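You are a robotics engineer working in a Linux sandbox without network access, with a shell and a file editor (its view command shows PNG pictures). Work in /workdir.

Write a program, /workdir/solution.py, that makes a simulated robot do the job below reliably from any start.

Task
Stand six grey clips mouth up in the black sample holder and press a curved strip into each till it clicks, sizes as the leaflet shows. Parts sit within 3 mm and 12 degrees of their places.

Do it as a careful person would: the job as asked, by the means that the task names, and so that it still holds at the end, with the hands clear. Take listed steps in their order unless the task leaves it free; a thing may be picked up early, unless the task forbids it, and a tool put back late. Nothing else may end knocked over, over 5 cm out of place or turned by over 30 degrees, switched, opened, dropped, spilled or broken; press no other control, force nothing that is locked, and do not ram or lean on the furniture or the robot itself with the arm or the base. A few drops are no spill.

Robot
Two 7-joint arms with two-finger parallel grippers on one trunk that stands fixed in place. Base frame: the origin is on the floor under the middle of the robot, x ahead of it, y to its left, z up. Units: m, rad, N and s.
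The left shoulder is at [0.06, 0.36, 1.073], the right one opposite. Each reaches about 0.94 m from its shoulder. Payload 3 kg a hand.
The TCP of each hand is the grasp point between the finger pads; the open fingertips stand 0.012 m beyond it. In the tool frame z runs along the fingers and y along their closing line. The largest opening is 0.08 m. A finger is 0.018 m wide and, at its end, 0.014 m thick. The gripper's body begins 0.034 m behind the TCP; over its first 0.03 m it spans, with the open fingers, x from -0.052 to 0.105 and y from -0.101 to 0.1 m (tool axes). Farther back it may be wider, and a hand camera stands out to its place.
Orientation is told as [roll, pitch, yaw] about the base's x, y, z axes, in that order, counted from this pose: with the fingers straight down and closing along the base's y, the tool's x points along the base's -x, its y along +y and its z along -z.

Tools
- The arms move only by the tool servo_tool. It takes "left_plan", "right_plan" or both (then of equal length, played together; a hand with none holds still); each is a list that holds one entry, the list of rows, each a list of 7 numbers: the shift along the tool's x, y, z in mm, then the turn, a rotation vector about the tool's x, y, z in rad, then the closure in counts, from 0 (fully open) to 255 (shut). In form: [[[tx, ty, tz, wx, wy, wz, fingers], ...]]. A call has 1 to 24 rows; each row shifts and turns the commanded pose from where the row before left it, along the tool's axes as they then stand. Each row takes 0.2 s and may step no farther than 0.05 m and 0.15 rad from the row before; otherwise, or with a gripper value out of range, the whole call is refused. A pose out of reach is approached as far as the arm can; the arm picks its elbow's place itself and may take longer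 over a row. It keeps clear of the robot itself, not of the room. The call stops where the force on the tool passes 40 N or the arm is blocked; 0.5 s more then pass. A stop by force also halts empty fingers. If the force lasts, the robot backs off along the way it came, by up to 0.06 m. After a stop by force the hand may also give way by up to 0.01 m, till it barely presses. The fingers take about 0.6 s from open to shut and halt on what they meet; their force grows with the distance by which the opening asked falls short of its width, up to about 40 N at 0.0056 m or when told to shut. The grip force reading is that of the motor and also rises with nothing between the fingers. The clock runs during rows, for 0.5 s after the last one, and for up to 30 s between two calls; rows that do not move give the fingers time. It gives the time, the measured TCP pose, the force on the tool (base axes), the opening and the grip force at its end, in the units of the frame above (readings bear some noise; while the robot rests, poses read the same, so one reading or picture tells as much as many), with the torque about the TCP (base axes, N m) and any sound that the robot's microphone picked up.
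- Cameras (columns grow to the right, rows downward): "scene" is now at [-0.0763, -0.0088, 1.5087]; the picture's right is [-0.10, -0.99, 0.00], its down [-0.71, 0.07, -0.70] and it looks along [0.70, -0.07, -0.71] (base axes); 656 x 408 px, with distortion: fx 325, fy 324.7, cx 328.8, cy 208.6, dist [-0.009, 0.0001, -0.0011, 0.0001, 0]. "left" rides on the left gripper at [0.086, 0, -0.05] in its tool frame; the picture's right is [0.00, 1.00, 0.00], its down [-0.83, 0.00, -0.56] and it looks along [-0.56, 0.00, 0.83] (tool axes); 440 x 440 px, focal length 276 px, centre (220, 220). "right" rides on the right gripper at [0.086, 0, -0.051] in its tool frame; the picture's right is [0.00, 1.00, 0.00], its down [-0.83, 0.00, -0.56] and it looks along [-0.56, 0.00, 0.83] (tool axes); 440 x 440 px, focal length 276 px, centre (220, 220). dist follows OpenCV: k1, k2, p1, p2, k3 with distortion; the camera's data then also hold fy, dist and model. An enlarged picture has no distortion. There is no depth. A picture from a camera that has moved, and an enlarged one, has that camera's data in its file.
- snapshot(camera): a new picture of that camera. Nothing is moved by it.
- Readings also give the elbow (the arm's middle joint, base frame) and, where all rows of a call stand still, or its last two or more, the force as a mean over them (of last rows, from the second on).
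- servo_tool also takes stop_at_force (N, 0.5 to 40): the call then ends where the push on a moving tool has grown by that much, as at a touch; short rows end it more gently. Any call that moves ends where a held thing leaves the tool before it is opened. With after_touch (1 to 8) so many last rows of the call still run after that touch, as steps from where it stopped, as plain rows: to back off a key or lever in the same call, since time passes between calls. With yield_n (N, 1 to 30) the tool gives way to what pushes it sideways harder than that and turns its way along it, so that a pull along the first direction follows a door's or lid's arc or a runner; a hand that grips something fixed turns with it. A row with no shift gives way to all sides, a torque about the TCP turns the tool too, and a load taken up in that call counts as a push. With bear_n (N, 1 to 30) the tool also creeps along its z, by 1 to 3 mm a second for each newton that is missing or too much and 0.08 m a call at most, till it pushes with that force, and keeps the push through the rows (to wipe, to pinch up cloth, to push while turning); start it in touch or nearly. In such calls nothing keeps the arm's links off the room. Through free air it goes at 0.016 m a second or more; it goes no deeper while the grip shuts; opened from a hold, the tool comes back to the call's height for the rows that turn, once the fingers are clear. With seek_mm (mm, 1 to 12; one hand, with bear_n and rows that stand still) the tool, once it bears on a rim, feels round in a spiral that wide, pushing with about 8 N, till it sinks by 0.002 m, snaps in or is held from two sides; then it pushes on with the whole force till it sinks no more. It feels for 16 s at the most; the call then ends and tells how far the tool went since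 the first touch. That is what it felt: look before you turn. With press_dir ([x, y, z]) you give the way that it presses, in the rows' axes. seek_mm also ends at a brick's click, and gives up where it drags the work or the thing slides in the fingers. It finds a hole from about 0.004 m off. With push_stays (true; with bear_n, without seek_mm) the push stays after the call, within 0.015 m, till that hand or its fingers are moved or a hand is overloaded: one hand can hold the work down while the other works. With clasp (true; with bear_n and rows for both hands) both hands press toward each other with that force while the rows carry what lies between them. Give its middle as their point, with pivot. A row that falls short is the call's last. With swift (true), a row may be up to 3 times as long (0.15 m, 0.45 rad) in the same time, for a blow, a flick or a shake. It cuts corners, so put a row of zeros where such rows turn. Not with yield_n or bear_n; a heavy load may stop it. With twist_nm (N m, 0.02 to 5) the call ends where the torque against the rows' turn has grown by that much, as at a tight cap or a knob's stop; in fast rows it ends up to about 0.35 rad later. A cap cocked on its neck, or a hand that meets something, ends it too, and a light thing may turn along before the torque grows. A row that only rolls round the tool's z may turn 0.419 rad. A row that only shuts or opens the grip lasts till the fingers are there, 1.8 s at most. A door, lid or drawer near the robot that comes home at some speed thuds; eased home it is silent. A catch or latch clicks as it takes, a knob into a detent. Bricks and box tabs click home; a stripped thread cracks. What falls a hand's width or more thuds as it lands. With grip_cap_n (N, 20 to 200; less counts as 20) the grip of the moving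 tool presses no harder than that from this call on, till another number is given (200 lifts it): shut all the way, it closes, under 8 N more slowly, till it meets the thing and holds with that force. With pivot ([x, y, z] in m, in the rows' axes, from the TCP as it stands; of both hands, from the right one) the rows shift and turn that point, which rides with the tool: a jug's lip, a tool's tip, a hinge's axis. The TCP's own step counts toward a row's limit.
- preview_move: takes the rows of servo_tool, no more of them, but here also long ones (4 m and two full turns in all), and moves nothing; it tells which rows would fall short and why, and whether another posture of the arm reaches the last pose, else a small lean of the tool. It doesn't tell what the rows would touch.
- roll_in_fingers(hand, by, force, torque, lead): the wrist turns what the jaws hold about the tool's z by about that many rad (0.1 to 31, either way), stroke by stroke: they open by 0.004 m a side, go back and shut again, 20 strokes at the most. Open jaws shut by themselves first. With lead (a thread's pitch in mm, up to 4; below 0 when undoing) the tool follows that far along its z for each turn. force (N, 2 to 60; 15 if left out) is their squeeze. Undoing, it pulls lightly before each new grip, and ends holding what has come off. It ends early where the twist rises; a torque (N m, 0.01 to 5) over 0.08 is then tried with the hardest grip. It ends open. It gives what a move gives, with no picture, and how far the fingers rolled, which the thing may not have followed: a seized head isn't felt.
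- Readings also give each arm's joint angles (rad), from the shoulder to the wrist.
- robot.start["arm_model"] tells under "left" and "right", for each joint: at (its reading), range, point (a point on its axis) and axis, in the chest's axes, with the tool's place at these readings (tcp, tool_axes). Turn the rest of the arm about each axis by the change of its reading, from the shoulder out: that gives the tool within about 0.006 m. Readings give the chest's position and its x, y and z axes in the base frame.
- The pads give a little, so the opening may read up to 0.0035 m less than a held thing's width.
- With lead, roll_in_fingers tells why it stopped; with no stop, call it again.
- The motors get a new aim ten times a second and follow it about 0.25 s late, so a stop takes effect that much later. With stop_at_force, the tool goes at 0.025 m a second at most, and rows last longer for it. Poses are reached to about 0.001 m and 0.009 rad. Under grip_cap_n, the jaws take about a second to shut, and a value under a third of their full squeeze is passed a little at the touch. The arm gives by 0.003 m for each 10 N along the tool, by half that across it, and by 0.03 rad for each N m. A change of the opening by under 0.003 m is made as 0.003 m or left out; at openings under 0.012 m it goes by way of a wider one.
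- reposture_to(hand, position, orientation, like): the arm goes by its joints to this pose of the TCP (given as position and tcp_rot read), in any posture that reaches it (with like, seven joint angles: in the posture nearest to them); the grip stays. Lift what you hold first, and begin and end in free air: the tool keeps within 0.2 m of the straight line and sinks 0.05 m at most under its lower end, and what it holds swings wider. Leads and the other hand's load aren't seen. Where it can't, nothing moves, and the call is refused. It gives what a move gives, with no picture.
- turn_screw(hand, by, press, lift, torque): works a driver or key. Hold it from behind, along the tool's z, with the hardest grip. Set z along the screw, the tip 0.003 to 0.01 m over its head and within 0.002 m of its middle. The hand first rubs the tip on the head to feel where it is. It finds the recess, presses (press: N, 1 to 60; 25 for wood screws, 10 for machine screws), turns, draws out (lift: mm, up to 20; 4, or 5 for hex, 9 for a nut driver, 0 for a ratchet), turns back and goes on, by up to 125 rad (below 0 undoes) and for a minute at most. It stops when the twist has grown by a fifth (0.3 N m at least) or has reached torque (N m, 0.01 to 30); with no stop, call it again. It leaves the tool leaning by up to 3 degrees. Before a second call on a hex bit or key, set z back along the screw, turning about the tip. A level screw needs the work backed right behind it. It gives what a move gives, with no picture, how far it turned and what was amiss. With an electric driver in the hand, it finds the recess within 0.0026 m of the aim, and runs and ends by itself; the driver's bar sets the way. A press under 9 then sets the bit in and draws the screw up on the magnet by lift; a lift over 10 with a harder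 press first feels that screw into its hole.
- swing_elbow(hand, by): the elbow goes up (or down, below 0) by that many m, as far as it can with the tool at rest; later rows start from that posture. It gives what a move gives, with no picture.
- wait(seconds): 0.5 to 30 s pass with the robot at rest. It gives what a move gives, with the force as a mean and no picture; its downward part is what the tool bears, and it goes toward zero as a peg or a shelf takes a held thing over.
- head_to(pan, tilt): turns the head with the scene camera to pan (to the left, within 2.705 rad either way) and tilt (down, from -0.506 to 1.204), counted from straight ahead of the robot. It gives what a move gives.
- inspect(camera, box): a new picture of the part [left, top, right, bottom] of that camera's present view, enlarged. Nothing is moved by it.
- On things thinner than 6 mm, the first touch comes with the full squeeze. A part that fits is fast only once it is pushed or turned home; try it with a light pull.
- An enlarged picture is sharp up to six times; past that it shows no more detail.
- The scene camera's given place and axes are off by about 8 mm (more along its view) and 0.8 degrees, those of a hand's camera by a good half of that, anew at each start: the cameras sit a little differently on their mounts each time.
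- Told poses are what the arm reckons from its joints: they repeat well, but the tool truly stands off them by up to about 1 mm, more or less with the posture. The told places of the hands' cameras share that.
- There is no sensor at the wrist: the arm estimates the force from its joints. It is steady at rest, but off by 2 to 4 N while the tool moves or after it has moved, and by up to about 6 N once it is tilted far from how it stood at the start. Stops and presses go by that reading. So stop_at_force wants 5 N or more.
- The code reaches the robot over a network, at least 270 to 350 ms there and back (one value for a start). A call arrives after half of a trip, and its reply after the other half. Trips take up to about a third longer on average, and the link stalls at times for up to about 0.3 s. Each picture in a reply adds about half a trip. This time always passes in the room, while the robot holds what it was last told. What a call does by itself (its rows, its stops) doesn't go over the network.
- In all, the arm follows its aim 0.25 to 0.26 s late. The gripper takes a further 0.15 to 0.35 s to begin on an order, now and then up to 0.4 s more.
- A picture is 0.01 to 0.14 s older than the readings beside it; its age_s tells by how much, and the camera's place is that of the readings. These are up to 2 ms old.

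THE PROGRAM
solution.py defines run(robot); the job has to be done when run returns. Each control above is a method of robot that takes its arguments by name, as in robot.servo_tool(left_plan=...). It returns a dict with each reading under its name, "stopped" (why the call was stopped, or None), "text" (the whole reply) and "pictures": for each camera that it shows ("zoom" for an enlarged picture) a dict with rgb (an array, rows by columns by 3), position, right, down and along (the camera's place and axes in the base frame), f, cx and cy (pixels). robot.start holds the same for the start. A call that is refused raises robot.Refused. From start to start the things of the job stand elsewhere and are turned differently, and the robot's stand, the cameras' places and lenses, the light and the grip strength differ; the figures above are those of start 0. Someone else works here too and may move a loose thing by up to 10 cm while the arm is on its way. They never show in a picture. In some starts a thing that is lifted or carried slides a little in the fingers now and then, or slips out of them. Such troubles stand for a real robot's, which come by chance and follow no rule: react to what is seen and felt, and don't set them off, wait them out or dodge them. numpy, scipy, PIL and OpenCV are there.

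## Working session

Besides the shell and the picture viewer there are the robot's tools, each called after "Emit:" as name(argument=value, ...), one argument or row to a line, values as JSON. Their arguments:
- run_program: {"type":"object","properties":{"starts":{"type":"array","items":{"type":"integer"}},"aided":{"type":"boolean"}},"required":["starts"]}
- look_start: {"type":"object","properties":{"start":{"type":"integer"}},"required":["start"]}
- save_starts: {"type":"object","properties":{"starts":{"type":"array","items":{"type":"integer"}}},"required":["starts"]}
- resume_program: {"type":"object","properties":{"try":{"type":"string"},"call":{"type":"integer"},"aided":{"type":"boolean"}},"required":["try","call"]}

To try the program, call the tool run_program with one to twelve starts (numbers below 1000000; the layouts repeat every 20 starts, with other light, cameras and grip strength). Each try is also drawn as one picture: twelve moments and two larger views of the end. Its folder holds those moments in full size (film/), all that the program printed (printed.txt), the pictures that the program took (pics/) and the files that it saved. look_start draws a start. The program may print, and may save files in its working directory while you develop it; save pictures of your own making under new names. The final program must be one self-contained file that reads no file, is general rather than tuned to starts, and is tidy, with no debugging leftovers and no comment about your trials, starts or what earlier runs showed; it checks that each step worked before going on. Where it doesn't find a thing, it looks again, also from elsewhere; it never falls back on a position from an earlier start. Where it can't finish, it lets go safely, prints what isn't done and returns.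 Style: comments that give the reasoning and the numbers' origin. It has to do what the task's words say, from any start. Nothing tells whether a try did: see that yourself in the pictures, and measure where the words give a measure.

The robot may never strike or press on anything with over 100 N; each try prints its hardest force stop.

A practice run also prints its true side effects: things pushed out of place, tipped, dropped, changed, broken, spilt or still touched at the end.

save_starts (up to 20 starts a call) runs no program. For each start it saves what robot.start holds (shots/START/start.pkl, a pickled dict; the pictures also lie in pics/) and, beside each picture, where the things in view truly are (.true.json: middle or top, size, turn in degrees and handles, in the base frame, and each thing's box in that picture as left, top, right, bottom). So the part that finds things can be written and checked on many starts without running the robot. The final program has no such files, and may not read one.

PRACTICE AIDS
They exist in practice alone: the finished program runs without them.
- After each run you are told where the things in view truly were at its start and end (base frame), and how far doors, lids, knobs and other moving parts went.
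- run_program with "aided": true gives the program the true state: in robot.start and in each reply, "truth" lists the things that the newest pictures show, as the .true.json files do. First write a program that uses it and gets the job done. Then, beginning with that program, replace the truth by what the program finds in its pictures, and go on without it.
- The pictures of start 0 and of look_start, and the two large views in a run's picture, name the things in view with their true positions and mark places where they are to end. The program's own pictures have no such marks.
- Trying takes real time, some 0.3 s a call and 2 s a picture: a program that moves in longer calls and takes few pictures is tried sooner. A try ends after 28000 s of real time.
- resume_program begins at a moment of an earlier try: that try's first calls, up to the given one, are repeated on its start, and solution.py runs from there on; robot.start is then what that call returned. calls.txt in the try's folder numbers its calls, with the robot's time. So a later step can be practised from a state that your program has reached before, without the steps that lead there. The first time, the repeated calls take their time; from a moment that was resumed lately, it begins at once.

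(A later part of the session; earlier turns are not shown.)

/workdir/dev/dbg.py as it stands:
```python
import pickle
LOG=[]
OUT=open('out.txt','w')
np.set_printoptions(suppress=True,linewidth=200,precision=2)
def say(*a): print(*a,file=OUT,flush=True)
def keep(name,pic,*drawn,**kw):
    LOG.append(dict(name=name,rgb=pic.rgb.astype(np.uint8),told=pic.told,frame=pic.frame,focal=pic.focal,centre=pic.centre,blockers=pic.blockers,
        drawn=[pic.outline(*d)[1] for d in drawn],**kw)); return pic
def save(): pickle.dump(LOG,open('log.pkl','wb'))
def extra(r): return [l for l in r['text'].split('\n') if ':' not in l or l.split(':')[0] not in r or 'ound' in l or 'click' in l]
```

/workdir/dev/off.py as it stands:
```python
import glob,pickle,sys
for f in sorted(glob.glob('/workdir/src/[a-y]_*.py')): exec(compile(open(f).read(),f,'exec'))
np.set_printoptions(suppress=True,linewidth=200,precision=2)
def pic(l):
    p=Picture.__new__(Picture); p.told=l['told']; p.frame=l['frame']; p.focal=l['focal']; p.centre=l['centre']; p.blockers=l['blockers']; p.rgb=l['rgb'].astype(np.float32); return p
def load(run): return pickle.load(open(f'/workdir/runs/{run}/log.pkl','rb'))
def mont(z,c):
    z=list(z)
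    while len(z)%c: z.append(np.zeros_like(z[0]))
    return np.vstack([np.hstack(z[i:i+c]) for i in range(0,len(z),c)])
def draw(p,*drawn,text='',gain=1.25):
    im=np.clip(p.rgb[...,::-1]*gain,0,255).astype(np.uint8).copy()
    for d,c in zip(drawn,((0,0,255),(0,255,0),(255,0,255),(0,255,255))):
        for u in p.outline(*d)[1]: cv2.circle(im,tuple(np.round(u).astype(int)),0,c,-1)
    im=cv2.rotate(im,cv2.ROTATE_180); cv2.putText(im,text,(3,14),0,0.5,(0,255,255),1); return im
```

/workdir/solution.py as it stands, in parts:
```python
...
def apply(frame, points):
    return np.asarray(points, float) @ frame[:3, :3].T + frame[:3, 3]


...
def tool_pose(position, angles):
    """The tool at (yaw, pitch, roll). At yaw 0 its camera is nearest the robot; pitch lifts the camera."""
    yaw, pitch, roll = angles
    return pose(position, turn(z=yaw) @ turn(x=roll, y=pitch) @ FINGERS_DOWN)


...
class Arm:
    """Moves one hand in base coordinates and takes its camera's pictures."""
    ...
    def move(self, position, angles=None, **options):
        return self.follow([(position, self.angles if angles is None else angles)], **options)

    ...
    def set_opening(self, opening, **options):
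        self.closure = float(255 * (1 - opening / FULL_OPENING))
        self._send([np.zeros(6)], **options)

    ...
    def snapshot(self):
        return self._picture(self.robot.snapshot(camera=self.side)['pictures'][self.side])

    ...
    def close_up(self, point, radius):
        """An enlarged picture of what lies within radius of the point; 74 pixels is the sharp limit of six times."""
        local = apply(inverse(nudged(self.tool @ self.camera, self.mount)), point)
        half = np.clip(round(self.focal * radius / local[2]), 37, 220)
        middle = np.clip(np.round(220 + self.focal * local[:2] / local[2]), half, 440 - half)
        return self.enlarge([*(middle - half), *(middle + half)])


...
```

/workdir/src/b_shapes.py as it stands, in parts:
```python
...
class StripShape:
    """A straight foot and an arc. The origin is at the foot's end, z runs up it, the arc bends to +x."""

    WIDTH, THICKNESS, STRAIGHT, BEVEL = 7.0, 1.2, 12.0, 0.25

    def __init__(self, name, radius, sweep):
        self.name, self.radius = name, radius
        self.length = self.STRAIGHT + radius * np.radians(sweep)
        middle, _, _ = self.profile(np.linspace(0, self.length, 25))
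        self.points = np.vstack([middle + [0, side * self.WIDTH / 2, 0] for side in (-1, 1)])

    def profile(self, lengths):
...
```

View /workdir/pics/m.png

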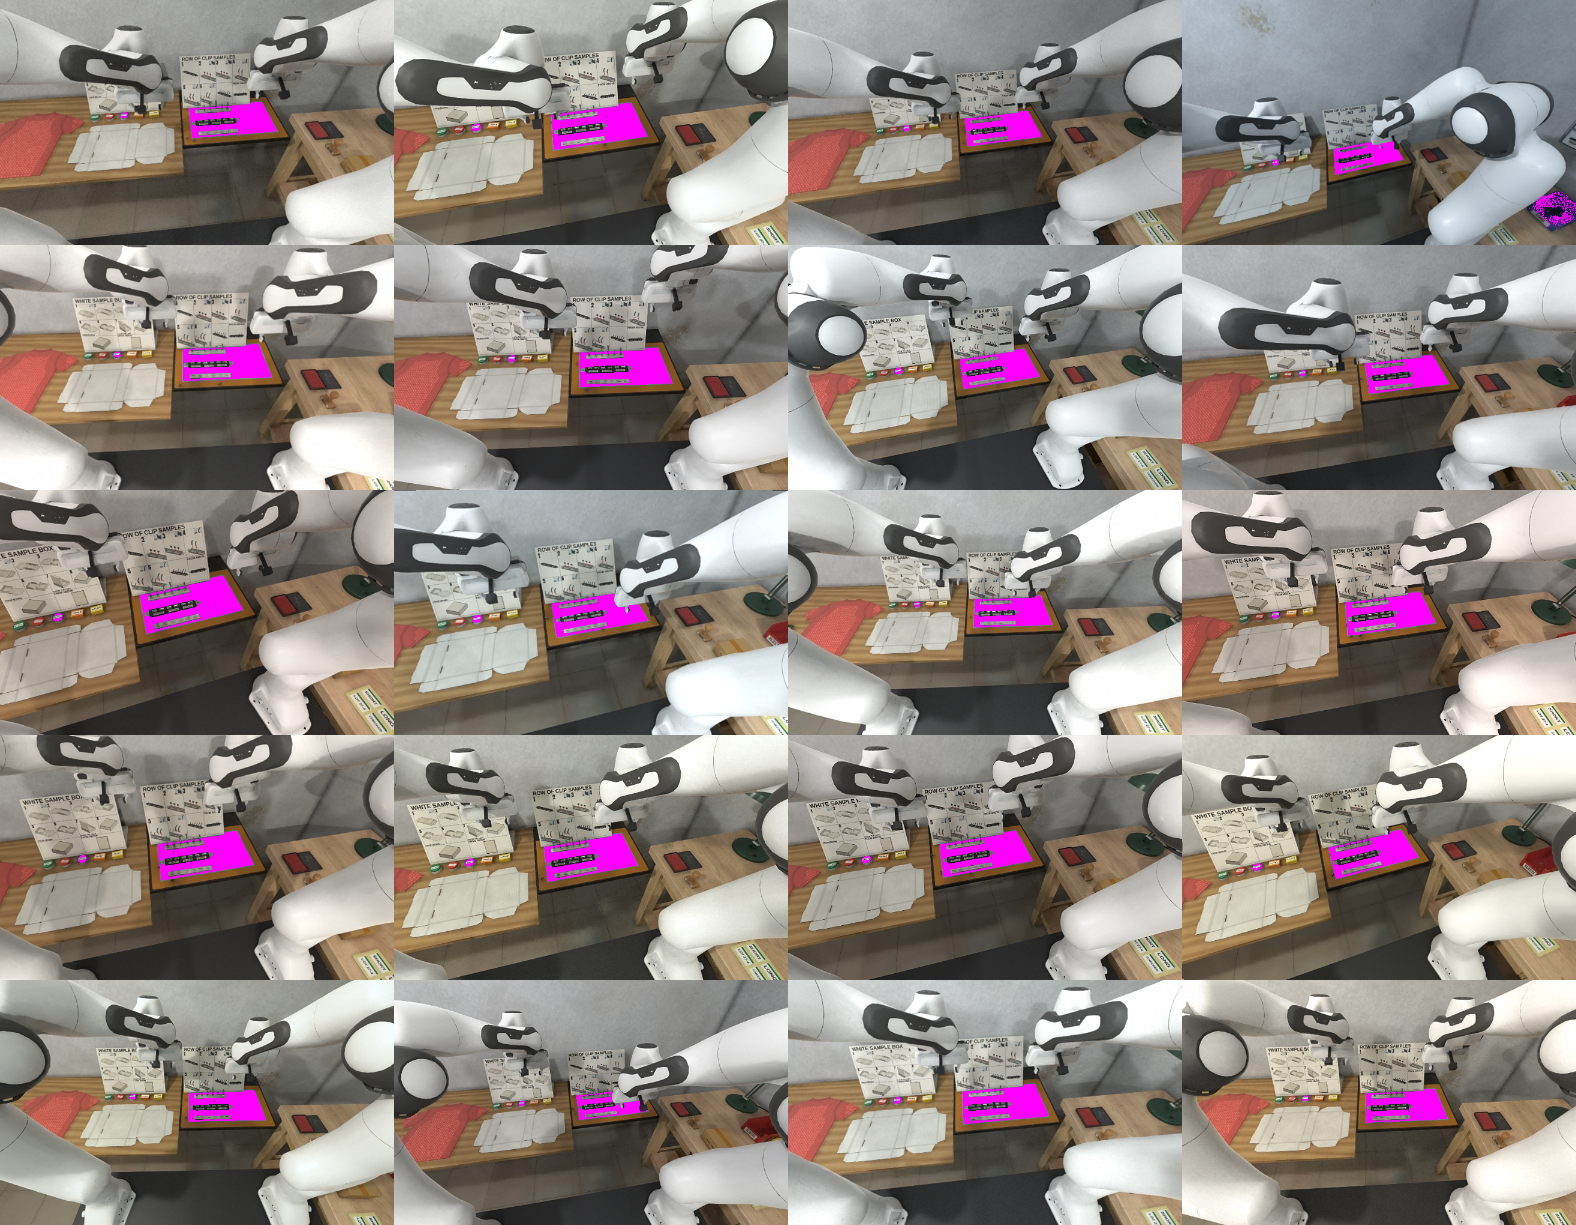

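```bash
cd /workdir; cat > dev/e10.py <<'E'
def run(robot):
    try: go(robot)
    finally: save()
def view(A,P,d,yaw,pitch):
    R=tool_pose([0,0,0],[yaw,pitch,0]); c=R@A.camera
    A.move(np.array(P)-c[:3,3]-c[:3,2]*d,[yaw,pitch,0],step=45)
def go(robot):
    A=Arm(robot,'right'); L=Arm(robot,'left')
    LOG.append(dict(name='truth',truth=robot.start['truth'],camera=A.camera))
    L.move([400,420,1050],step=45)
    T=robot.start['truth']; T=T['things'] if isinstance(T,dict) else T
    s=[t['centre'] for t in T if t['name']=='long sample strip']
    O=np.array([s[0][0]*1000-825,max(c[1] for c in s)*1000+110,0]); O=np.round(O/50)*50; say(O,len(s))
    LOG.append(dict(name='O',O=O))
    def k(n,p): keep(n,p,tool=A.tool,opening=A.opening); LOG[-1]['truth']=None
    view(A,O+[700,-265,740],400,0,10); k('over',A.snapshot())
    H=O+[700,-200,748]
    for yaw,pitch,d,dy in ((0,0,170,70),(0,25,170,-70),(0,-20,200,0),(-60,10,170,0),(60,10,170,0),(120,20,170,0),(175,30,170,0),(60,10,170,-70)):
        view(A,H+[0,dy,0],d,yaw,pitch); k('H',A.close_up(H+[0,dy,0],45))
    A.move(O+[660,-420,830],[0,0,0])
    for w in (14,50,30):
        A.set_opening(w); 
        k('F',A.close_up(apply(A.tool,[0,0,8]),w/2+22))
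    A.set_opening(80)
    for y in (-490,-350,-210,-70):
        A.move(O+[670,y,940],[0,8,0],step=45)
        k('S',A.close_up(O+[625,y,740],85)); k('S',A.close_up(O+[770,y,740],85))
    r=robot.snapshot(camera='scene'); LOG.append(dict(name='truth',truth=r['truth']))
E
sed -i 's/WIDTH, THICKNESS, STRAIGHT, BEVEL = 7.0, 1.2, 12.0, 0.25/WIDTH, THICKNESS, STRAIGHT, BEVEL = 7.4, 1.2, 12.0, 0.3/' src/b_shapes.py
cat src/[a-d]_*.py dev/dbg.py dev/e10.py > solution.py
```

```text
(no output)
```

Emit:
run_program(
  starts=[2,3,4,5,8,12,13,15,18,19],
  aided=true,
)

```text
start 2: the program ran to its end; ended at 56 s after 40 calls; force stops 0; side effects: none; picture: runs/014_start2/film.png
truly, at the start (base frame, m): upright grey clip middle [0.579, 0.019, 0.747], turned 180.0 degrees; upright grey clip middle [0.575, -0.317, 0.747], turned -142.0 degrees; upright grey clip middle [0.711, -0.371, 0.747], turned 24.0 degrees; upright grey clip middle [0.691, -0.057, 0.742], turned -90.0 degrees; upright grey clip middle [0.691, -0.139, 0.742], turned 74.0 degrees; upright grey clip middle [0.714, -0.16, 0.747], turned 38.0 degrees; short sample strip middle [0.762, -0.204, 0.762], turned -90.0 degrees; short sample strip middle [0.762, -0.096, 0.762], turned -90.0 degrees; medium sample strip middle [0.767, -0.24, 0.765], turned -90.0 degrees; medium sample strip middle [0.767, -0.132, 0.765], turned -90.0 degrees; long sample strip middle [0.775, -0.06, 0.768], turned -90.0 degrees; long sample strip middle [0.775, -0.168, 0.768], turned -90.0 degrees; white sample box lid flap middle [0.545, 0.11, 0.741], turned to 0.0 degrees (shut 90.0, open 0.0); white sample box lid middle [0.545, 0.206, 0.741], turned to 0.0 degrees (shut 90.0, open 0.0); white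 sample box right lid wing middle [0.429, 0.203, 0.741], turned to 0.0 degrees (shut 90.0, open 0.0); white sample box left lid wing middle [0.66, 0.203, 0.741], turned to 0.0 degrees (shut 90.0, open 0.0)
truly, at the end (base frame, m): upright grey clip middle [0.579, 0.019, 0.747], turned 180.0 degrees; upright grey clip middle [0.691, -0.057, 0.742], turned -90.0 degrees; upright grey clip middle [0.691, -0.139, 0.742], turned 74.0 degrees; upright grey clip middle [0.714, -0.16, 0.747], turned 38.0 degrees; short sample strip middle [0.762, -0.204, 0.762], turned -90.0 degrees; short sample strip middle [0.762, -0.096, 0.762], turned -90.0 degrees; medium sample strip middle [0.767, -0.24, 0.765], turned -90.0 degrees; medium sample strip middle [0.767, -0.132, 0.765], turned -90.0 degrees; long sample strip middle [0.775, -0.06, 0.768], turned -90.0 degrees; long sample strip middle [0.775, -0.168, 0.768], turned -90.0 degrees; white sample box lid flap middle [0.545, 0.11, 0.741], turned to 0.0 degrees (shut 90.0, open 0.0); white sample box left lid wing middle [0.66, 0.203, 0.741], turned to 0.0 degrees (shut 90.0, open 0.0); white sample box right side middle [0.419, 0.412, 0.741], turned to 0.0 degrees (shut 90.0, open 0.0); white sample box lid middle [0.545, 0.206, 0.741], turned to 0.0 degrees (shut 90.0, open 0.0); yellow packet middle [0.75, 0.202, 0.75], turned -85.0 degrees; white sample box right front ear middle [0.419, 0.519, 0.741], turned to -0.0 degrees (shut 90.0, open 0.0)
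truly, parts that move: white sample box lid flap turns from 90 (shut) to 0 (open) degrees: 0 at the start, 0 to 0 on the way, 0 at the end; white sample box lid turns from 90 (shut) to 0 (open) degrees: 0 at the start, 0 to 0 on the way, 0 at the end; white sample box right lid wing turns from 90 (shut) to 0 (open) degrees: 0 at the start, 0 to 0 on the way, 0 at the end; white sample box left lid wing turns from 90 (shut) to 0 (open) degrees: 0 at the start, 0 to 0 on the way, 0 at the end; white sample box right side turns from 90 (shut) to 0 (open) degrees: 0 at the start, 0 to 0 on the way, 0 at the end; white sample box right front ear turns from 90 (shut) to 0 (open) degrees: -0 at the start, -0 to -0 on the way, -0 at the end; white sample box right back ear turns from 90 (shut) to 0 (open) degrees: 0 at the start, 0 to 0 on the way, 0 at the end

start 3: the program ran to its end; ended at 52 s after 40 calls; force stops 0; side effects: none; picture: runs/014_start3/film.png
truly, at the start (base frame, m): upright grey clip middle [0.76, -0.111, 0.747], turned 128.0 degrees; upright grey clip middle [0.742, 0.03, 0.747], turned 104.0 degrees; upright grey clip middle [0.588, -0.142, 0.747], turned -149.0 degrees; upright grey clip middle [0.637, 0.043, 0.747], turned -107.0 degrees; upright grey clip middle [0.664, -0.252, 0.747], turned -57.0 degrees; upright grey clip middle [0.8, -0.24, 0.747], turned 100.0 degrees; short sample strip middle [0.812, -0.154, 0.762], turned -90.0 degrees; short sample strip middle [0.812, -0.046, 0.762], turned -90.0 degrees; medium sample strip middle [0.817, -0.19, 0.765], turned -90.0 degrees; medium sample strip middle [0.817, -0.082, 0.765], turned -90.0 degrees; long sample strip middle [0.825, -0.01, 0.768], turned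 -90.0 degrees; long sample strip middle [0.825, -0.118, 0.768], turned -90.0 degrees; white sample box right lid wing middle [0.479, 0.253, 0.741], turned to 0.0 degrees (shut 90.0, open 0.0); white sample box lid middle [0.595, 0.256, 0.741], turned to 0.0 degrees (shut 90.0, open 0.0); white sample box lid flap middle [0.595, 0.16, 0.741], turned to 0.0 degrees (shut 90.0, open 0.0); white sample box right back ear middle [0.469, 0.357, 0.741], turned to 0.0 degrees (shut 90.0, open 0.0)
truly, at the end (base frame, m): upright grey clip middle [0.76, -0.111, 0.747], turned 128.0 degrees; upright grey clip middle [0.742, 0.03, 0.747], turned 104.0 degrees; upright grey clip middle [0.588, -0.142, 0.747], turned -149.0 degrees; upright grey clip middle [0.637, 0.043, 0.747], turned -107.0 degrees; short sample strip middle [0.812, -0.154, 0.762], turned -90.0 degrees; short sample strip middle [0.812, -0.046, 0.762], turned -90.0 degrees; medium sample strip middle [0.817, -0.19, 0.765], turned -90.0 degrees; medium sample strip middle [0.817, -0.082, 0.765], turned -90.0 degrees; long sample strip middle [0.825, -0.01, 0.768], turned -90.0 degrees; long sample strip middle [0.825, -0.118, 0.768], turned -90.0 degrees; white sample box lid flap middle [0.595, 0.16, 0.741], turned to 0.0 degrees (shut 90.0, open 0.0); white sample box left lid wing middle [0.71, 0.253, 0.741], turned to 0.0 degrees (shut 90.0, open 0.0); white sample box lid middle [0.595, 0.256, 0.741], turned to 0.0 degrees (shut 90.0, open 0.0); white sample box right side middle [0.469, 0.462, 0.741], turned to 0.0 degrees (shut 90.0, open 0.0); yellow packet middle [0.8, 0.252, 0.75], turned -85.0 degrees; white sample box right back ear middle [0.469, 0.357, 0.741], turned to 0.0 degrees (shut 90.0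, open 0.0)
truly, parts that move: white sample box right lid wing turns from 90 (shut) to 0 (open) degrees: 0 at the start, 0 to 0 on the way, 0 at the end; white sample box lid turns from 90 (shut) to 0 (open) degrees: 0 at the start, 0 to 0 on the way, 0 at the end; white sample box lid flap turns from 90 (shut) to 0 (open) degrees: 0 at the start, 0 to 0 on the way, 0 at the end; white sample box right back ear turns from 90 (shut) to 0 (open) degrees: 0 at the start, 0 to 0 on the way, 0 at the end; white sample box right side turns from 90 (shut) to 0 (open) degrees: 0 at the start, 0 to 0 on the way, 0 at the end; white sample box right front ear turns from 90 (shut) to 0 (open) degrees: -0 at the start, -0 to -0 on the way, -0 at the end; white sample box left lid wing turns from 90 (shut) to 0 (open) degrees: 0 at the start, 0 to 0 on the way, 0 at the end

start 4: the program ran to its end; ended at 56 s after 40 calls; force stops 0; side effects: none; picture: runs/014_start4/film.png
truly, at the start (base frame, m): upright grey clip middle [0.469, 0.055, 0.747], turned 71.0 degrees; upright grey clip middle [0.657, 0.008, 0.747], turned 92.0 degrees; upright grey clip middle [0.468, -0.144, 0.747], turned -61.0 degrees; upright grey clip middle [0.594, -0.322, 0.747], turned -75.0 degrees; upright grey clip middle [0.655, -0.259, 0.747], turned -169.0 degrees; upright grey clip middle [0.623, 0.022, 0.748], turned 27.0 degrees; short sample strip middle [0.712, -0.154, 0.762], turned -90.0 degrees; short sample strip middle [0.712, -0.046, 0.762], turned -90.0 degrees; medium sample strip middle [0.717, -0.19, 0.765], turned -90.0 degrees; medium sample strip middle [0.717, -0.082, 0.765], turned -90.0 degrees; long sample strip middle [0.725, -0.01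, 0.768], turned -90.0 degrees; long sample strip middle [0.725, -0.118, 0.768], turned -90.0 degrees; white sample box lid flap middle [0.495, 0.16, 0.741], turned to 0.0 degrees (shut 90.0, open 0.0); white sample box left lid wing middle [0.61, 0.253, 0.741], turned to 0.0 degrees (shut 90.0, open 0.0); white sample box lid middle [0.495, 0.256, 0.741], turned to 0.0 degrees (shut 90.0, open 0.0); yellow packet middle [0.7, 0.252, 0.75], turned -85.0 degrees
truly, at the end (base frame, m): upright grey clip middle [0.469, 0.055, 0.747], turned 71.0 degrees; upright grey clip middle [0.657, 0.008, 0.747], turned 92.0 degrees; upright grey clip middle [0.623, 0.022, 0.748], turned 27.0 degrees; short sample strip middle [0.712, -0.154, 0.762], turned -90.0 degrees; short sample strip middle [0.712, -0.046, 0.762], turned -90.0 degrees; medium sample strip middle [0.717, -0.19, 0.765], turned -90.0 degrees; medium sample strip middle [0.717, -0.082, 0.765], turned -90.0 degrees; long sample strip middle [0.725, -0.01, 0.768], turned -90.0 degrees; long sample strip middle [0.725, -0.118, 0.768], turned -90.0 degrees; white sample box lid flap middle [0.495, 0.16, 0.741], turned to 0.0 degrees (shut 90.0, open 0.0); white sample box left lid wing middle [0.61, 0.253, 0.741], turned to 0.0 degrees (shut 90.0, open 0.0); white sample box lid middle [0.495, 0.256, 0.741], turned to 0.0 degrees (shut 90.0, open 0.0); white sample box right side middle [0.369, 0.462, 0.741], turned to 0.0 degrees (shut 90.0, open 0.0); white sample box right back ear middle [0.369, 0.357, 0.741], turned to 0.0 degrees (shut 90.0, open 0.0); yellow packet middle [0.7, 0.252, 0.75], turned -85.0 degrees; white sample box middle [0.495, 0.462, 0.741], turned -180.0 degrees
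truly, parts that move: white sample box lid flap turns from 90 (shut) to 0 (open) degrees: 0 at the start, 0 to 0 on the way, 0 at the end; white sample box left lid wing turns from 90 (shut) to 0 (open) degrees: 0 at the start, 0 to 0 on the way, 0 at the end; white sample box lid turns from 90 (shut) to 0 (open) degrees: 0 at the start, 0 to 0 on the way, 0 at the end; white sample box right side turns from 90 (shut) to 0 (open) degrees: 0 at the start, 0 to 0 on the way, 0 at the end; white sample box right back ear turns from 90 (shut) to 0 (open) degrees: 0 at the start, 0 to 0 on the way, 0 at the end; white sample box back wall turns from 90 (shut) to 0 (open) degrees: -0 at the start, -0 to -0 on the way, -0 at the end

start 5: the program ran to its end; ended at 53 s after 40 calls; force stops 0; side effects: none; picture: runs/014_start5/film.png
truly, at the start (base frame, m): upright grey clip middle [0.62, -0.087, 0.747], turned -73.0 degrees; upright grey clip middle [0.575, -0.157, 0.755], turned 78.0 degrees; upright grey clip middle [0.604, 0.061, 0.747], turned -5.0 degrees; upright grey clip middle [0.575, -0.104, 0.755], turned 147.0 degrees; upright grey clip middle [0.642, -0.313, 0.747], turned 100.0 degrees; upright grey clip middle [0.428, 0.009, 0.747], turned 79.0 degrees; short sample strip middle [0.662, -0.154, 0.762], turned -90.0 degrees; short sample strip middle [0.662, -0.046, 0.762], turned -90.0 degrees; medium sample strip middle [0.667, -0.19, 0.765], turned -90.0 degrees; medium sample strip middle [0.667, -0.082, 0.765], turned -90.0 degrees; long sample strip middle [0.675, -0.01, 0.768], turned -90.0 degrees; long sample strip middle [0.675, -0.118, 0.768], turned -90.0 degrees; white sample box lid flap middle [0.445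, 0.159, 0.741], turned to 0.0 degrees (shut 90.0, open 0.0); white sample box lid middle [0.445, 0.255, 0.741], turned to 0.0 degrees (shut 90.0, open 0.0); white sample box left lid wing middle [0.56, 0.252, 0.741], turned to 0.0 degrees (shut 90.0, open 0.0); yellow packet middle [0.65, 0.252, 0.75], turned -85.0 degrees
truly, at the end (base frame, m): upright grey clip middle [0.62, -0.087, 0.747], turned -73.0 degrees; upright grey clip middle [0.575, -0.157, 0.755], turned 78.0 degrees; upright grey clip middle [0.604, 0.061, 0.747], turned -5.0 degrees; upright grey clip middle [0.575, -0.104, 0.755], turned 147.0 degrees; upright grey clip middle [0.428, 0.009, 0.747], turned 79.0 degrees; short sample strip middle [0.662, -0.154, 0.762], turned -90.0 degrees; short sample strip middle [0.662, -0.046, 0.762], turned -90.0 degrees; medium sample strip middle [0.667, -0.19, 0.765], turned -90.0 degrees; medium sample strip middle [0.667, -0.082, 0.765], turned -90.0 degrees; long sample strip middle [0.675, -0.01, 0.768], turned -90.0 degrees; long sample strip middle [0.675, -0.118, 0.768], turned -90.0 degrees; white sample box lid flap middle [0.445, 0.159, 0.741], turned to 0.0 degrees (shut 90.0, open 0.0); white sample box left lid wing middle [0.56, 0.252, 0.741], turned to 0.0 degrees (shut 90.0, open 0.0); white sample box lid middle [0.445, 0.255, 0.741], turned to 0.0 degrees (shut 90.0, open 0.0); white sample box middle [0.445, 0.462, 0.741], turned -180.0 degrees; white sample box back wall middle [0.445, 0.356, 0.741], turned to -0.0 degrees (shut 90.0, open 0.0)
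truly, parts that move: white sample box lid flap turns from 90 (shut) to 0 (open) degrees: 0 at the start, 0 to 0 on the way, 0 at the end; white sample box lid turns from 90 (shut) to 0 (open) degrees: 0 at the start, 0 to 0 on the way, 0 at the end; white sample box left lid wing turns from 90 (shut) to 0 (open) degrees: 0 at the start, 0 to 0 on the way, 0 at the end; white sample box back wall turns from 90 (shut) to 0 (open) degrees: -0 at the start, -0 to -0 on the way, -0 at the end; white sample box right side turns from 90 (shut) to 0 (open) degrees: 0 at the start, 0 to 0 on the way, 0 at the end; white sample box right back ear turns from 90 (shut) to 0 (open) degrees: 0 at the start, 0 to 0 on the way, 0 at the end

start 8: the program ran to its end; ended at 54 s after 40 calls; force stops 0; side effects: none; picture: runs/014_start8/film.png
truly, at the start (base frame, m): upright grey clip middle [0.541, -0.285, 0.747], turned -68.0 degrees; upright grey clip middle [0.599, -0.101, 0.747], turned -76.0 degrees; upright grey clip middle [0.57, 0.005, 0.755], turned 178.0 degrees; upright grey clip middle [0.643, -0.23, 0.747], turned -172.0 degrees; upright grey clip middle [0.506, -0.294, 0.747], turned -69.0 degrees; upright grey clip middle [0.562, -0.133, 0.755], turned 169.0 degrees; short sample strip middle [0.662, -0.154, 0.762], turned -90.0 degrees; short sample strip middle [0.662, -0.046, 0.762], turned -90.0 degrees; medium sample strip middle [0.667, -0.19, 0.765], turned -90.0 degrees; medium sample strip middle [0.667, -0.082, 0.765], turned -90.0 degrees; long sample strip middle [0.675, -0.01, 0.768], turned -90.0 degrees; long sample strip middle [0.675, -0.118, 0.768], turned -90.0 degrees; ink pad middle [0.36, -0.598, 0.828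], turned -180.0 degrees; white sample box lid flap middle [0.445, 0.16, 0.741], turned to 0.0 degrees (shut 90.0, open 0.0); white sample box left lid wing middle [0.56, 0.253, 0.741], turned to 0.0 degrees (shut 90.0, open 0.0); yellow packet middle [0.65, 0.252, 0.75], turned -85.0 degrees
truly, at the end (base frame, m): upright grey clip middle [0.599, -0.101, 0.747], turned -76.0 degrees; upright grey clip middle [0.57, 0.005, 0.755], turned 178.0 degrees; upright grey clip middle [0.562, -0.133, 0.755], turned 169.0 degrees; short sample strip middle [0.662, -0.154, 0.762], turned -90.0 degrees; short sample strip middle [0.662, -0.046, 0.762], turned -90.0 degrees; medium sample strip middle [0.667, -0.19, 0.765], turned -90.0 degrees; medium sample strip middle [0.667, -0.082, 0.765], turned -90.0 degrees; long sample strip middle [0.675, -0.01, 0.768], turned -90.0 degrees; long sample strip middle [0.675, -0.118, 0.768], turned -90.0 degrees; white sample box lid flap middle [0.445, 0.16, 0.741], turned to 0.0 degrees (shut 90.0, open 0.0); white sample box left lid wing middle [0.56, 0.253, 0.741], turned to 0.0 degrees (shut 90.0, open 0.0); white sample box lid middle [0.445, 0.256, 0.741], turned to 0.0 degrees (shut 90.0, open 0.0); white sample box middle [0.445, 0.462, 0.741], turned -180.0 degrees; white sample box back wall middle [0.445, 0.356, 0.741], turned to -0.0 degrees (shut 90.0, open 0.0); yellow packet middle [0.65, 0.252, 0.75], turned -85.0 degrees; white sample box right side middle [0.319, 0.462, 0.741], turned to 0.0 degrees (shut 90.0, open 0.0)
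truly, parts that move: white sample box lid flap turns from 90 (shut) to 0 (open) degrees: 0 at the start, 0 to 0 on the way, 0 at the end; white sample box left lid wing turns from 90 (shut) to 0 (open) degrees: 0 at the start, 0 to 0 on the way, 0 at the end; white sample box back wall turns from 90 (shut) to 0 (open) degrees: -0 at the start, -0 to -0 on the way, -0 at the end; white sample box right side turns from 90 (shut) to 0 (open) degrees: 0 at the start, 0 to 0 on the way, 0 at the end; white sample box right back ear turns from 90 (shut) to 0 (open) degrees: 0 at the start, 0 to 0 on the way, 0 at the end; white sample box lid turns from 90 (shut) to 0 (open) degrees: 0 at the start, 0 to 0 on the way, 0 at the end

start 12: the program ran to its end; ended at 56 s after 40 calls; force stops 0; side effects: none; picture: runs/014_start12/film.png
truly, at the start (base frame, m): upright grey clip middle [0.526, 0.047, 0.747], turned 32.0 degrees; upright grey clip middle [0.616, -0.036, 0.747], turned -66.0 degrees; upright grey clip middle [0.616, -0.144, 0.747], turned -55.0 degrees; upright grey clip middle [0.547, -0.113, 0.755], turned -102.0 degrees; upright grey clip middle [0.602, -0.27, 0.747], turned 31.0 degrees; short sample strip middle [0.662, -0.154, 0.762], turned -90.0 degrees; short sample strip middle [0.662, -0.046, 0.762], turned -90.0 degrees; medium sample strip middle [0.667, -0.19, 0.765], turned -90.0 degrees; medium sample strip middle [0.667, -0.082, 0.765], turned -90.0 degrees; long sample strip middle [0.675, -0.01, 0.768], turned -90.0 degrees; long sample strip middle [0.675, -0.118, 0.768], turned -90.0 degrees; yellow packet middle [0.65, 0.252, 0.75], turned -85.0 degrees; white sample box left lid wing middle [0.56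, 0.253, 0.741], turned to 0.0 degrees (shut 90.0, open 0.0); orange packet middle [0.65, 0.34, 0.75], turned -94.0 degrees; leaflet middle [0.791, 0.42, 0.873], turned -90.0 degrees; white sample box left back ear middle [0.57, 0.357, 0.741], turned to 0.0 degrees (shut 90.0, open 0.0)
truly, at the end (base frame, m): upright grey clip middle [0.526, 0.047, 0.747], turned 32.0 degrees; upright grey clip middle [0.436, -0.007, 0.747], turned 108.0 degrees; upright grey clip middle [0.616, -0.036, 0.747], turned -66.0 degrees; upright grey clip middle [0.616, -0.144, 0.747], turned -55.0 degrees; upright grey clip middle [0.547, -0.113, 0.755], turned -102.0 degrees; short sample strip middle [0.662, -0.154, 0.762], turned -90.0 degrees; short sample strip middle [0.662, -0.046, 0.762], turned -90.0 degrees; medium sample strip middle [0.667, -0.19, 0.765], turned -90.0 degrees; medium sample strip middle [0.667, -0.082, 0.765], turned -90.0 degrees; long sample strip middle [0.675, -0.01, 0.768], turned -90.0 degrees; long sample strip middle [0.675, -0.118, 0.768], turned -90.0 degrees; white sample box lid flap middle [0.445, 0.16, 0.741], turned to 0.0 degrees (shut 90.0, open 0.0); white sample box left lid wing middle [0.56, 0.253, 0.741], turned to 0.0 degrees (shut 90.0, open 0.0); white sample box lid middle [0.445, 0.256, 0.741], turned to 0.0 degrees (shut 90.0, open 0.0); white sample box middle [0.445, 0.462, 0.741], turned -180.0 degrees; white sample box back wall middle [0.445, 0.356, 0.741], turned to -0.0 degrees (shut 90.0, open 0.0)
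truly, parts that move: white sample box left lid wing turns from 90 (shut) to 0 (open) degrees: 0 at the start, 0 to 0 on the way, 0 at the end; white sample box left back ear turns from 90 (shut) to 0 (open) degrees: 0 at the start, 0 to 0 on the way, 0 at the end; white sample box back wall turns from 90 (shut) to 0 (open) degrees: -0 at the start, -0 to -0 on the way, -0 at the end; white sample box right side turns from 90 (shut) to 0 (open) degrees: 0 at the start, 0 to 0 on the way, 0 at the end; white sample box right back ear turns from 90 (shut) to 0 (open) degrees: 0 at the start, 0 to 0 on the way, 0 at the end; white sample box front wall turns from 90 (shut) to 0 (open) degrees: -0 at the start, -0 to -0 on the way, -0 at the end; white sample box lid flap turns from 90 (shut) to 0 (open) degrees: 0 at the start, 0 to 0 on the way, 0 at the end; white sample box lid turns from 90 (shut) to 0 (open) degrees: 0 at the start, 0 to 0 on the way, 0 at the end

start 13: the program ran to its end; ended at 55 s after 40 calls; force stops 0; side effects: none; picture: runs/014_start13/film.png
truly, at the start (base frame, m): upright grey clip middle [0.646, -0.165, 0.747], turned -142.0 degrees; upright grey clip middle [0.612, -0.306, 0.747], turned -36.0 degrees; upright grey clip middle [0.716, 0.033, 0.747], turned -176.0 degrees; upright grey clip middle [0.683, 0.025, 0.747], turned -163.0 degrees; upright grey clip middle [0.556, -0.067, 0.747], turned -89.0 degrees; short sample strip middle [0.712, -0.154, 0.762], turned -90.0 degrees; short sample strip middle [0.712, -0.046, 0.762], turned -90.0 degrees; medium sample strip middle [0.717, -0.19, 0.765], turned -90.0 degrees; medium sample strip middle [0.717, -0.082, 0.765], turned -90.0 degrees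; long sample strip middle [0.725, -0.01, 0.768], turned -90.0 degrees; long sample strip middle [0.725, -0.118, 0.768], turned -90.0 degrees; yellow packet middle [0.7, 0.252, 0.75], turned -85.0 degrees; white sample box left lid wing middle [0.61, 0.253, 0.741], turned to 0.0 degrees (shut 90.0, open 0.0); orange packet middle [0.7, 0.34, 0.75], turned -94.0 degrees; white sample box left back ear middle [0.62, 0.357, 0.741], turned to 0.0 degrees (shut 90.0, open 0.0); white sample box lid middle [0.495, 0.256, 0.741], turned to 0.0 degrees (shut 90.0, open 0.0)
truly, at the end (base frame, m): upright grey clip middle [0.646, -0.165, 0.747], turned -142.0 degrees; upright grey clip middle [0.716, 0.033, 0.747], turned -176.0 degrees; upright grey clip middle [0.522, 0.072, 0.747], turned -55.0 degrees; upright grey clip middle [0.683, 0.025, 0.747], turned -163.0 degrees; upright grey clip middle [0.556, -0.067, 0.747], turned -89.0 degrees; short sample strip middle [0.712, -0.154, 0.762], turned -90.0 degrees; short sample strip middle [0.712, -0.046, 0.762], turned -90.0 degrees; medium sample strip middle [0.717, -0.19, 0.765], turned -90.0 degrees; medium sample strip middle [0.717, -0.082, 0.765], turned -90.0 degrees; long sample strip middle [0.725, -0.01, 0.768], turned -90.0 degrees; long sample strip middle [0.725, -0.118, 0.768], turned -90.0 degrees; white sample box lid flap middle [0.495, 0.16, 0.741], turned to 0.0 degrees (shut 90.0, open 0.0); white sample box left lid wing middle [0.61, 0.253, 0.741], turned to 0.0 degrees (shut 90.0, open 0.0); white sample box lid middle [0.495, 0.256, 0.741], turned to 0.0 degrees (shut 90.0, open 0.0); white sample box right side middle [0.369, 0.462, 0.741], turned to 0.0 degrees (shut 90.0, open 0.0); white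 sample box right back ear middle [0.369, 0.357, 0.741], turned to 0.0 degrees (shut 90.0, open 0.0)
truly, parts that move: white sample box left lid wing turns from 90 (shut) to 0 (open) degrees: 0 at the start, 0 to 0 on the way, 0 at the end; white sample box left back ear turns from 90 (shut) to 0 (open) degrees: 0 at the start, 0 to 0 on the way, 0 at the end; white sample box lid turns from 90 (shut) to 0 (open) degrees: 0 at the start, 0 to 0 on the way, 0 at the end; white sample box right side turns from 90 (shut) to 0 (open) degrees: 0 at the start, 0 to 0 on the way, 0 at the end; white sample box right back ear turns from 90 (shut) to 0 (open) degrees: 0 at the start, 0 to 0 on the way, 0 at the end; white sample box back wall turns from 90 (shut) to 0 (open) degrees: -0 at the start, -0 to -0 on the way, -0 at the end; white sample box right front ear turns from 90 (shut) to 0 (open) degrees: -0 at the start, -0 to -0 on the way, -0 at the end; white sample box lid flap turns from 90 (shut) to 0 (open) degrees: 0 at the start, 0 to 0 on the way, 0 at the end

start 15: the program ran to its end; ended at 57 s after 40 calls; force stops 0; side effects: none; picture: runs/014_start15/film.png
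truly, at the start (base frame, m): upright grey clip middle [0.679, -0.023, 0.744], turned -163.0 degrees; upright grey clip middle [0.651, -0.186, 0.755], turned -44.0 degrees; upright grey clip middle [0.577, 0.003, 0.747], turned -40.0 degrees; upright grey clip middle [0.626, -0.412, 0.747], turned -180.0 degrees; upright grey clip middle [0.614, -0.275, 0.747], turned -41.0 degrees; upright grey clip middle [0.725, -0.008, 0.747], turned -157.0 degrees; short sample strip middle [0.762, -0.204, 0.762], turned -90.0 degrees; short sample strip middle [0.762, -0.096, 0.762], turned -90.0 degrees; medium sample strip middle [0.767, -0.24, 0.765], turned -90.0 degrees; medium sample strip middle [0.767, -0.132, 0.765], turned -90.0 degrees; long sample strip middle [0.775, -0.06, 0.768], turned -90.0 degrees; long sample strip middle [0.775, -0.168, 0.768], turned -90.0 degrees; white sample box left lid wing middle [0.66, 0.203, 0.741], turned to 0.0 degrees (shut 90.0, open 0.0); yellow packet middle [0.75, 0.202, 0.75], turned -85.0 degrees; white sample box lid flap middle [0.545, 0.11, 0.741], turned to 0.0 degrees (shut 90.0, open 0.0); white sample box lid middle [0.545, 0.206, 0.741], turned to 0.0 degrees (shut 90.0, open 0.0)
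truly, at the end (base frame, m): upright grey clip middle [0.679, -0.023, 0.744], turned -163.0 degrees; upright grey clip middle [0.651, -0.186, 0.755], turned -44.0 degrees; upright grey clip middle [0.577, 0.003, 0.747], turned -40.0 degrees; upright grey clip middle [0.725, -0.008, 0.747], turned -157.0 degrees; short sample strip middle [0.762, -0.204, 0.762], turned -90.0 degrees; short sample strip middle [0.762, -0.096, 0.762], turned -90.0 degrees; medium sample strip middle [0.767, -0.24, 0.765], turned -90.0 degrees; medium sample strip middle [0.767, -0.132, 0.765], turned -90.0 degrees; long sample strip middle [0.775, -0.06, 0.768], turned -90.0 degrees; long sample strip middle [0.775, -0.168, 0.768], turned -90.0 degrees; white sample box lid flap middle [0.545, 0.11, 0.741], turned to 0.0 degrees (shut 90.0, open 0.0); white sample box left lid wing middle [0.66, 0.203, 0.741], turned to 0.0 degrees (shut 90.0, open 0.0); white sample box right side middle [0.419, 0.412, 0.741], turned to 0.0 degrees (shut 90.0, open 0.0); white sample box lid middle [0.545, 0.206, 0.741], turned to 0.0 degrees (shut 90.0, open 0.0); yellow packet middle [0.75, 0.202, 0.75], turned -85.0 degrees; white sample box right front ear middle [0.419, 0.519, 0.741], turned to -0.0 degrees (shut 90.0, open 0.0)
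truly, parts that move: white sample box left lid wing turns from 90 (shut) to 0 (open) degrees: 0 at the start, 0 to 0 on the way, 0 at the end; white sample box lid flap turns from 90 (shut) to 0 (open) degrees: 0 at the start, 0 to 0 on the way, 0 at the end; white sample box lid turns from 90 (shut) to 0 (open) degrees: 0 at the start, 0 to 0 on the way, 0 at the end; white sample box right side turns from 90 (shut) to 0 (open) degrees: 0 at the start, 0 to 0 on the way, 0 at the end; white sample box right front ear turns from 90 (shut) to 0 (open) degrees: -0 at the start, -0 to -0 on the way, -0 at the end; white sample box right back ear turns from 90 (shut) to 0 (open) degrees: 0 at the start, 0 to 0 on the way, 0 at the end

start 18: the program ran to its end; ended at 53 s after 40 calls; force stops 0; side effects: none; picture: runs/014_start18/film.png
truly, at the start (base frame, m): upright grey clip middle [0.575, -0.014, 0.755], turned -55.0 degrees; upright grey clip middle [0.59, -0.133, 0.742], turned 104.0 degrees; upright grey clip middle [0.617, -0.253, 0.747], turned 114.0 degrees; upright grey clip middle [0.498, -0.199, 0.747], turned -68.0 degrees; upright grey clip middle [0.463, -0.274, 0.747], turned 5.0 degrees; upright grey clip middle [0.542, -0.004, 0.755], turned 29.0 degrees; short sample strip middle [0.662, -0.154, 0.762], turned -90.0 degrees; short sample strip middle [0.662, -0.046, 0.762], turned -90.0 degrees; medium sample strip middle [0.667, -0.19, 0.765], turned -90.0 degrees; medium sample strip middle [0.667, -0.082, 0.765], turned -90.0 degrees; long sample strip middle [0.675, -0.01, 0.768], turned -90.0 degrees; long sample strip middle [0.675, -0.118, 0.768], turned -90.0 degrees; white sample box lid flap middle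 [0.445, 0.159, 0.741], turned to 0.0 degrees (shut 90.0, open 0.0); white sample box left lid wing middle [0.56, 0.252, 0.741], turned to 0.0 degrees (shut 90.0, open 0.0); ink pad middle [0.36, -0.598, 0.828], turned 180.0 degrees; white sample box lid middle [0.445, 0.255, 0.741], turned to 0.0 degrees (shut 90.0, open 0.0)
truly, at the end (base frame, m): upright grey clip middle [0.575, -0.014, 0.755], turned -55.0 degrees; upright grey clip middle [0.59, -0.133, 0.742], turned 104.0 degrees; upright grey clip middle [0.542, -0.004, 0.755], turned 29.0 degrees; short sample strip middle [0.662, -0.154, 0.762], turned -90.0 degrees; short sample strip middle [0.662, -0.046, 0.762], turned -90.0 degrees; medium sample strip middle [0.667, -0.19, 0.765], turned -90.0 degrees; medium sample strip middle [0.667, -0.082, 0.765], turned -90.0 degrees; long sample strip middle [0.675, -0.01, 0.768], turned -90.0 degrees; long sample strip middle [0.675, -0.118, 0.768], turned -90.0 degrees; white sample box lid flap middle [0.445, 0.159, 0.741], turned to 0.0 degrees (shut 90.0, open 0.0); white sample box left lid wing middle [0.56, 0.252, 0.741], turned to 0.0 degrees (shut 90.0, open 0.0); white sample box lid middle [0.445, 0.255, 0.741], turned to 0.0 degrees (shut 90.0, open 0.0); white sample box middle [0.445, 0.462, 0.741], turned -180.0 degrees; white sample box back wall middle [0.445, 0.356, 0.741], turned to -0.0 degrees (shut 90.0, open 0.0); yellow packet middle [0.65, 0.252, 0.75], turned -85.0 degrees; white sample box right side middle [0.319, 0.462, 0.741], turned to 0.0 degrees (shut 90.0, open 0.0)
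truly, parts that move: white sample box lid flap turns from 90 (shut) to 0 (open) degrees: 0 at the start, 0 to 0 on the way, 0 at the end; white sample box left lid wing turns from 90 (shut) to 0 (open) degrees: 0 at the start, 0 to 0 on the way, 0 at the end; white sample box lid turns from 90 (shut) to 0 (open) degrees: 0 at the start, 0 to 0 on the way, 0 at the end; white sample box back wall turns from 90 (shut) to 0 (open) degrees: -0 at the start, -0 to -0 on the way, -0 at the end; white sample box right side turns from 90 (shut) to 0 (open) degrees: 0 at the start, 0 to 0 on the way, 0 at the end; white sample box right back ear turns from 90 (shut) to 0 (open) degrees: 0 at the start, 0 to 0 on the way, 0 at the end

start 19: the program ran to its end; ended at 53 s after 40 calls; force stops 0; side effects: none; picture: runs/014_start19/film.png
truly, at the start (base frame, m): upright grey clip middle [0.612, -0.224, 0.75], turned -42.0 degrees; upright grey clip middle [0.622, -0.323, 0.747], turned -67.0 degrees; upright grey clip middle [0.651, -0.01, 0.747], turned -139.0 degrees; upright grey clip middle [0.577, 0.068, 0.747], turned 28.0 degrees; upright grey clip middle [0.57, -0.21, 0.742], turned 94.0 degrees; upright grey clip middle [0.525, -0.251, 0.747], turned -60.0 degrees; short sample strip middle [0.712, -0.154, 0.762], turned -90.0 degrees; short sample strip middle [0.712, -0.046, 0.762], turned -90.0 degrees; medium sample strip middle [0.717, -0.19, 0.765], turned -90.0 degrees; medium sample strip middle [0.717, -0.082, 0.765], turned -90.0 degrees; long sample strip middle [0.725, -0.01, 0.768], turned -90.0 degrees; long sample strip middle [0.725, -0.118, 0.768], turned -90.0 degrees; yellow packet middle [0.7, 0.252, 0.75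], turned -85.0 degrees; white sample box left lid wing middle [0.61, 0.253, 0.741], turned to 0.0 degrees (shut 90.0, open 0.0); white sample box lid flap middle [0.495, 0.16, 0.741], turned to 0.0 degrees (shut 90.0, open 0.0); orange packet middle [0.7, 0.34, 0.75], turned -94.0 degrees
truly, at the end (base frame, m): upright grey clip middle [0.651, -0.01, 0.747], turned -139.0 degrees; upright grey clip middle [0.577, 0.068, 0.747], turned 28.0 degrees; short sample strip middle [0.712, -0.154, 0.762], turned -90.0 degrees; short sample strip middle [0.712, -0.046, 0.762], turned -90.0 degrees; medium sample strip middle [0.717, -0.19, 0.765], turned -90.0 degrees; medium sample strip middle [0.717, -0.082, 0.765], turned -90.0 degrees; long sample strip middle [0.725, -0.01, 0.768], turned -90.0 degrees; long sample strip middle [0.725, -0.118, 0.768], turned -90.0 degrees; white sample box lid flap middle [0.495, 0.16, 0.741], turned to 0.0 degrees (shut 90.0, open 0.0); white sample box left lid wing middle [0.61, 0.253, 0.741], turned to 0.0 degrees (shut 90.0, open 0.0); white sample box lid middle [0.495, 0.256, 0.741], turned to 0.0 degrees (shut 90.0, open 0.0); white sample box right side middle [0.369, 0.462, 0.741], turned to 0.0 degrees (shut 90.0, open 0.0); white sample box right back ear middle [0.369, 0.357, 0.741], turned to 0.0 degrees (shut 90.0, open 0.0); yellow packet middle [0.7, 0.252, 0.75], turned -85.0 degrees; white sample box middle [0.495, 0.462, 0.741], turned -180.0 degrees; white sample box back wall middle [0.495, 0.356, 0.741], turned to -0.0 degrees (shut 90.0, open 0.0)
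truly, parts that move: white sample box left lid wing turns from 90 (shut) to 0 (open) degrees: 0 at the start, 0 to 0 on the way, 0 at the end; white sample box lid flap turns from 90 (shut) to 0 (open) degrees: 0 at the start, 0 to 0 on the way, 0 at the end; white sample box right side turns from 90 (shut) to 0 (open) degrees: 0 at the start, 0 to 0 on the way, 0 at the end; white sample box right back ear turns from 90 (shut) to 0 (open) degrees: 0 at the start, 0 to 0 on the way, 0 at the end; white sample box back wall turns from 90 (shut) to 0 (open) degrees: -0 at the start, -0 to -0 on the way, -0 at the end; white sample box lid turns from 90 (shut) to 0 (open) degrees: 0 at the start, 0 to 0 on the way, 0 at the end
```

```bash
cd /workdir; cat > dev/t3.py <<'E'
exec(open('/workdir/dev/off.py').read())
L=[l for l in load('014_start19') if 'rgb' in l]
ims=[cv2.resize(draw(pic(l),text=l['name']),(400,400)) for l in L if l['name'] in('over','F','S')]
cv2.imwrite('pics/m.png',mont(ims,4))
E
python3 dev/t3.py
```

```text
(no output)
```

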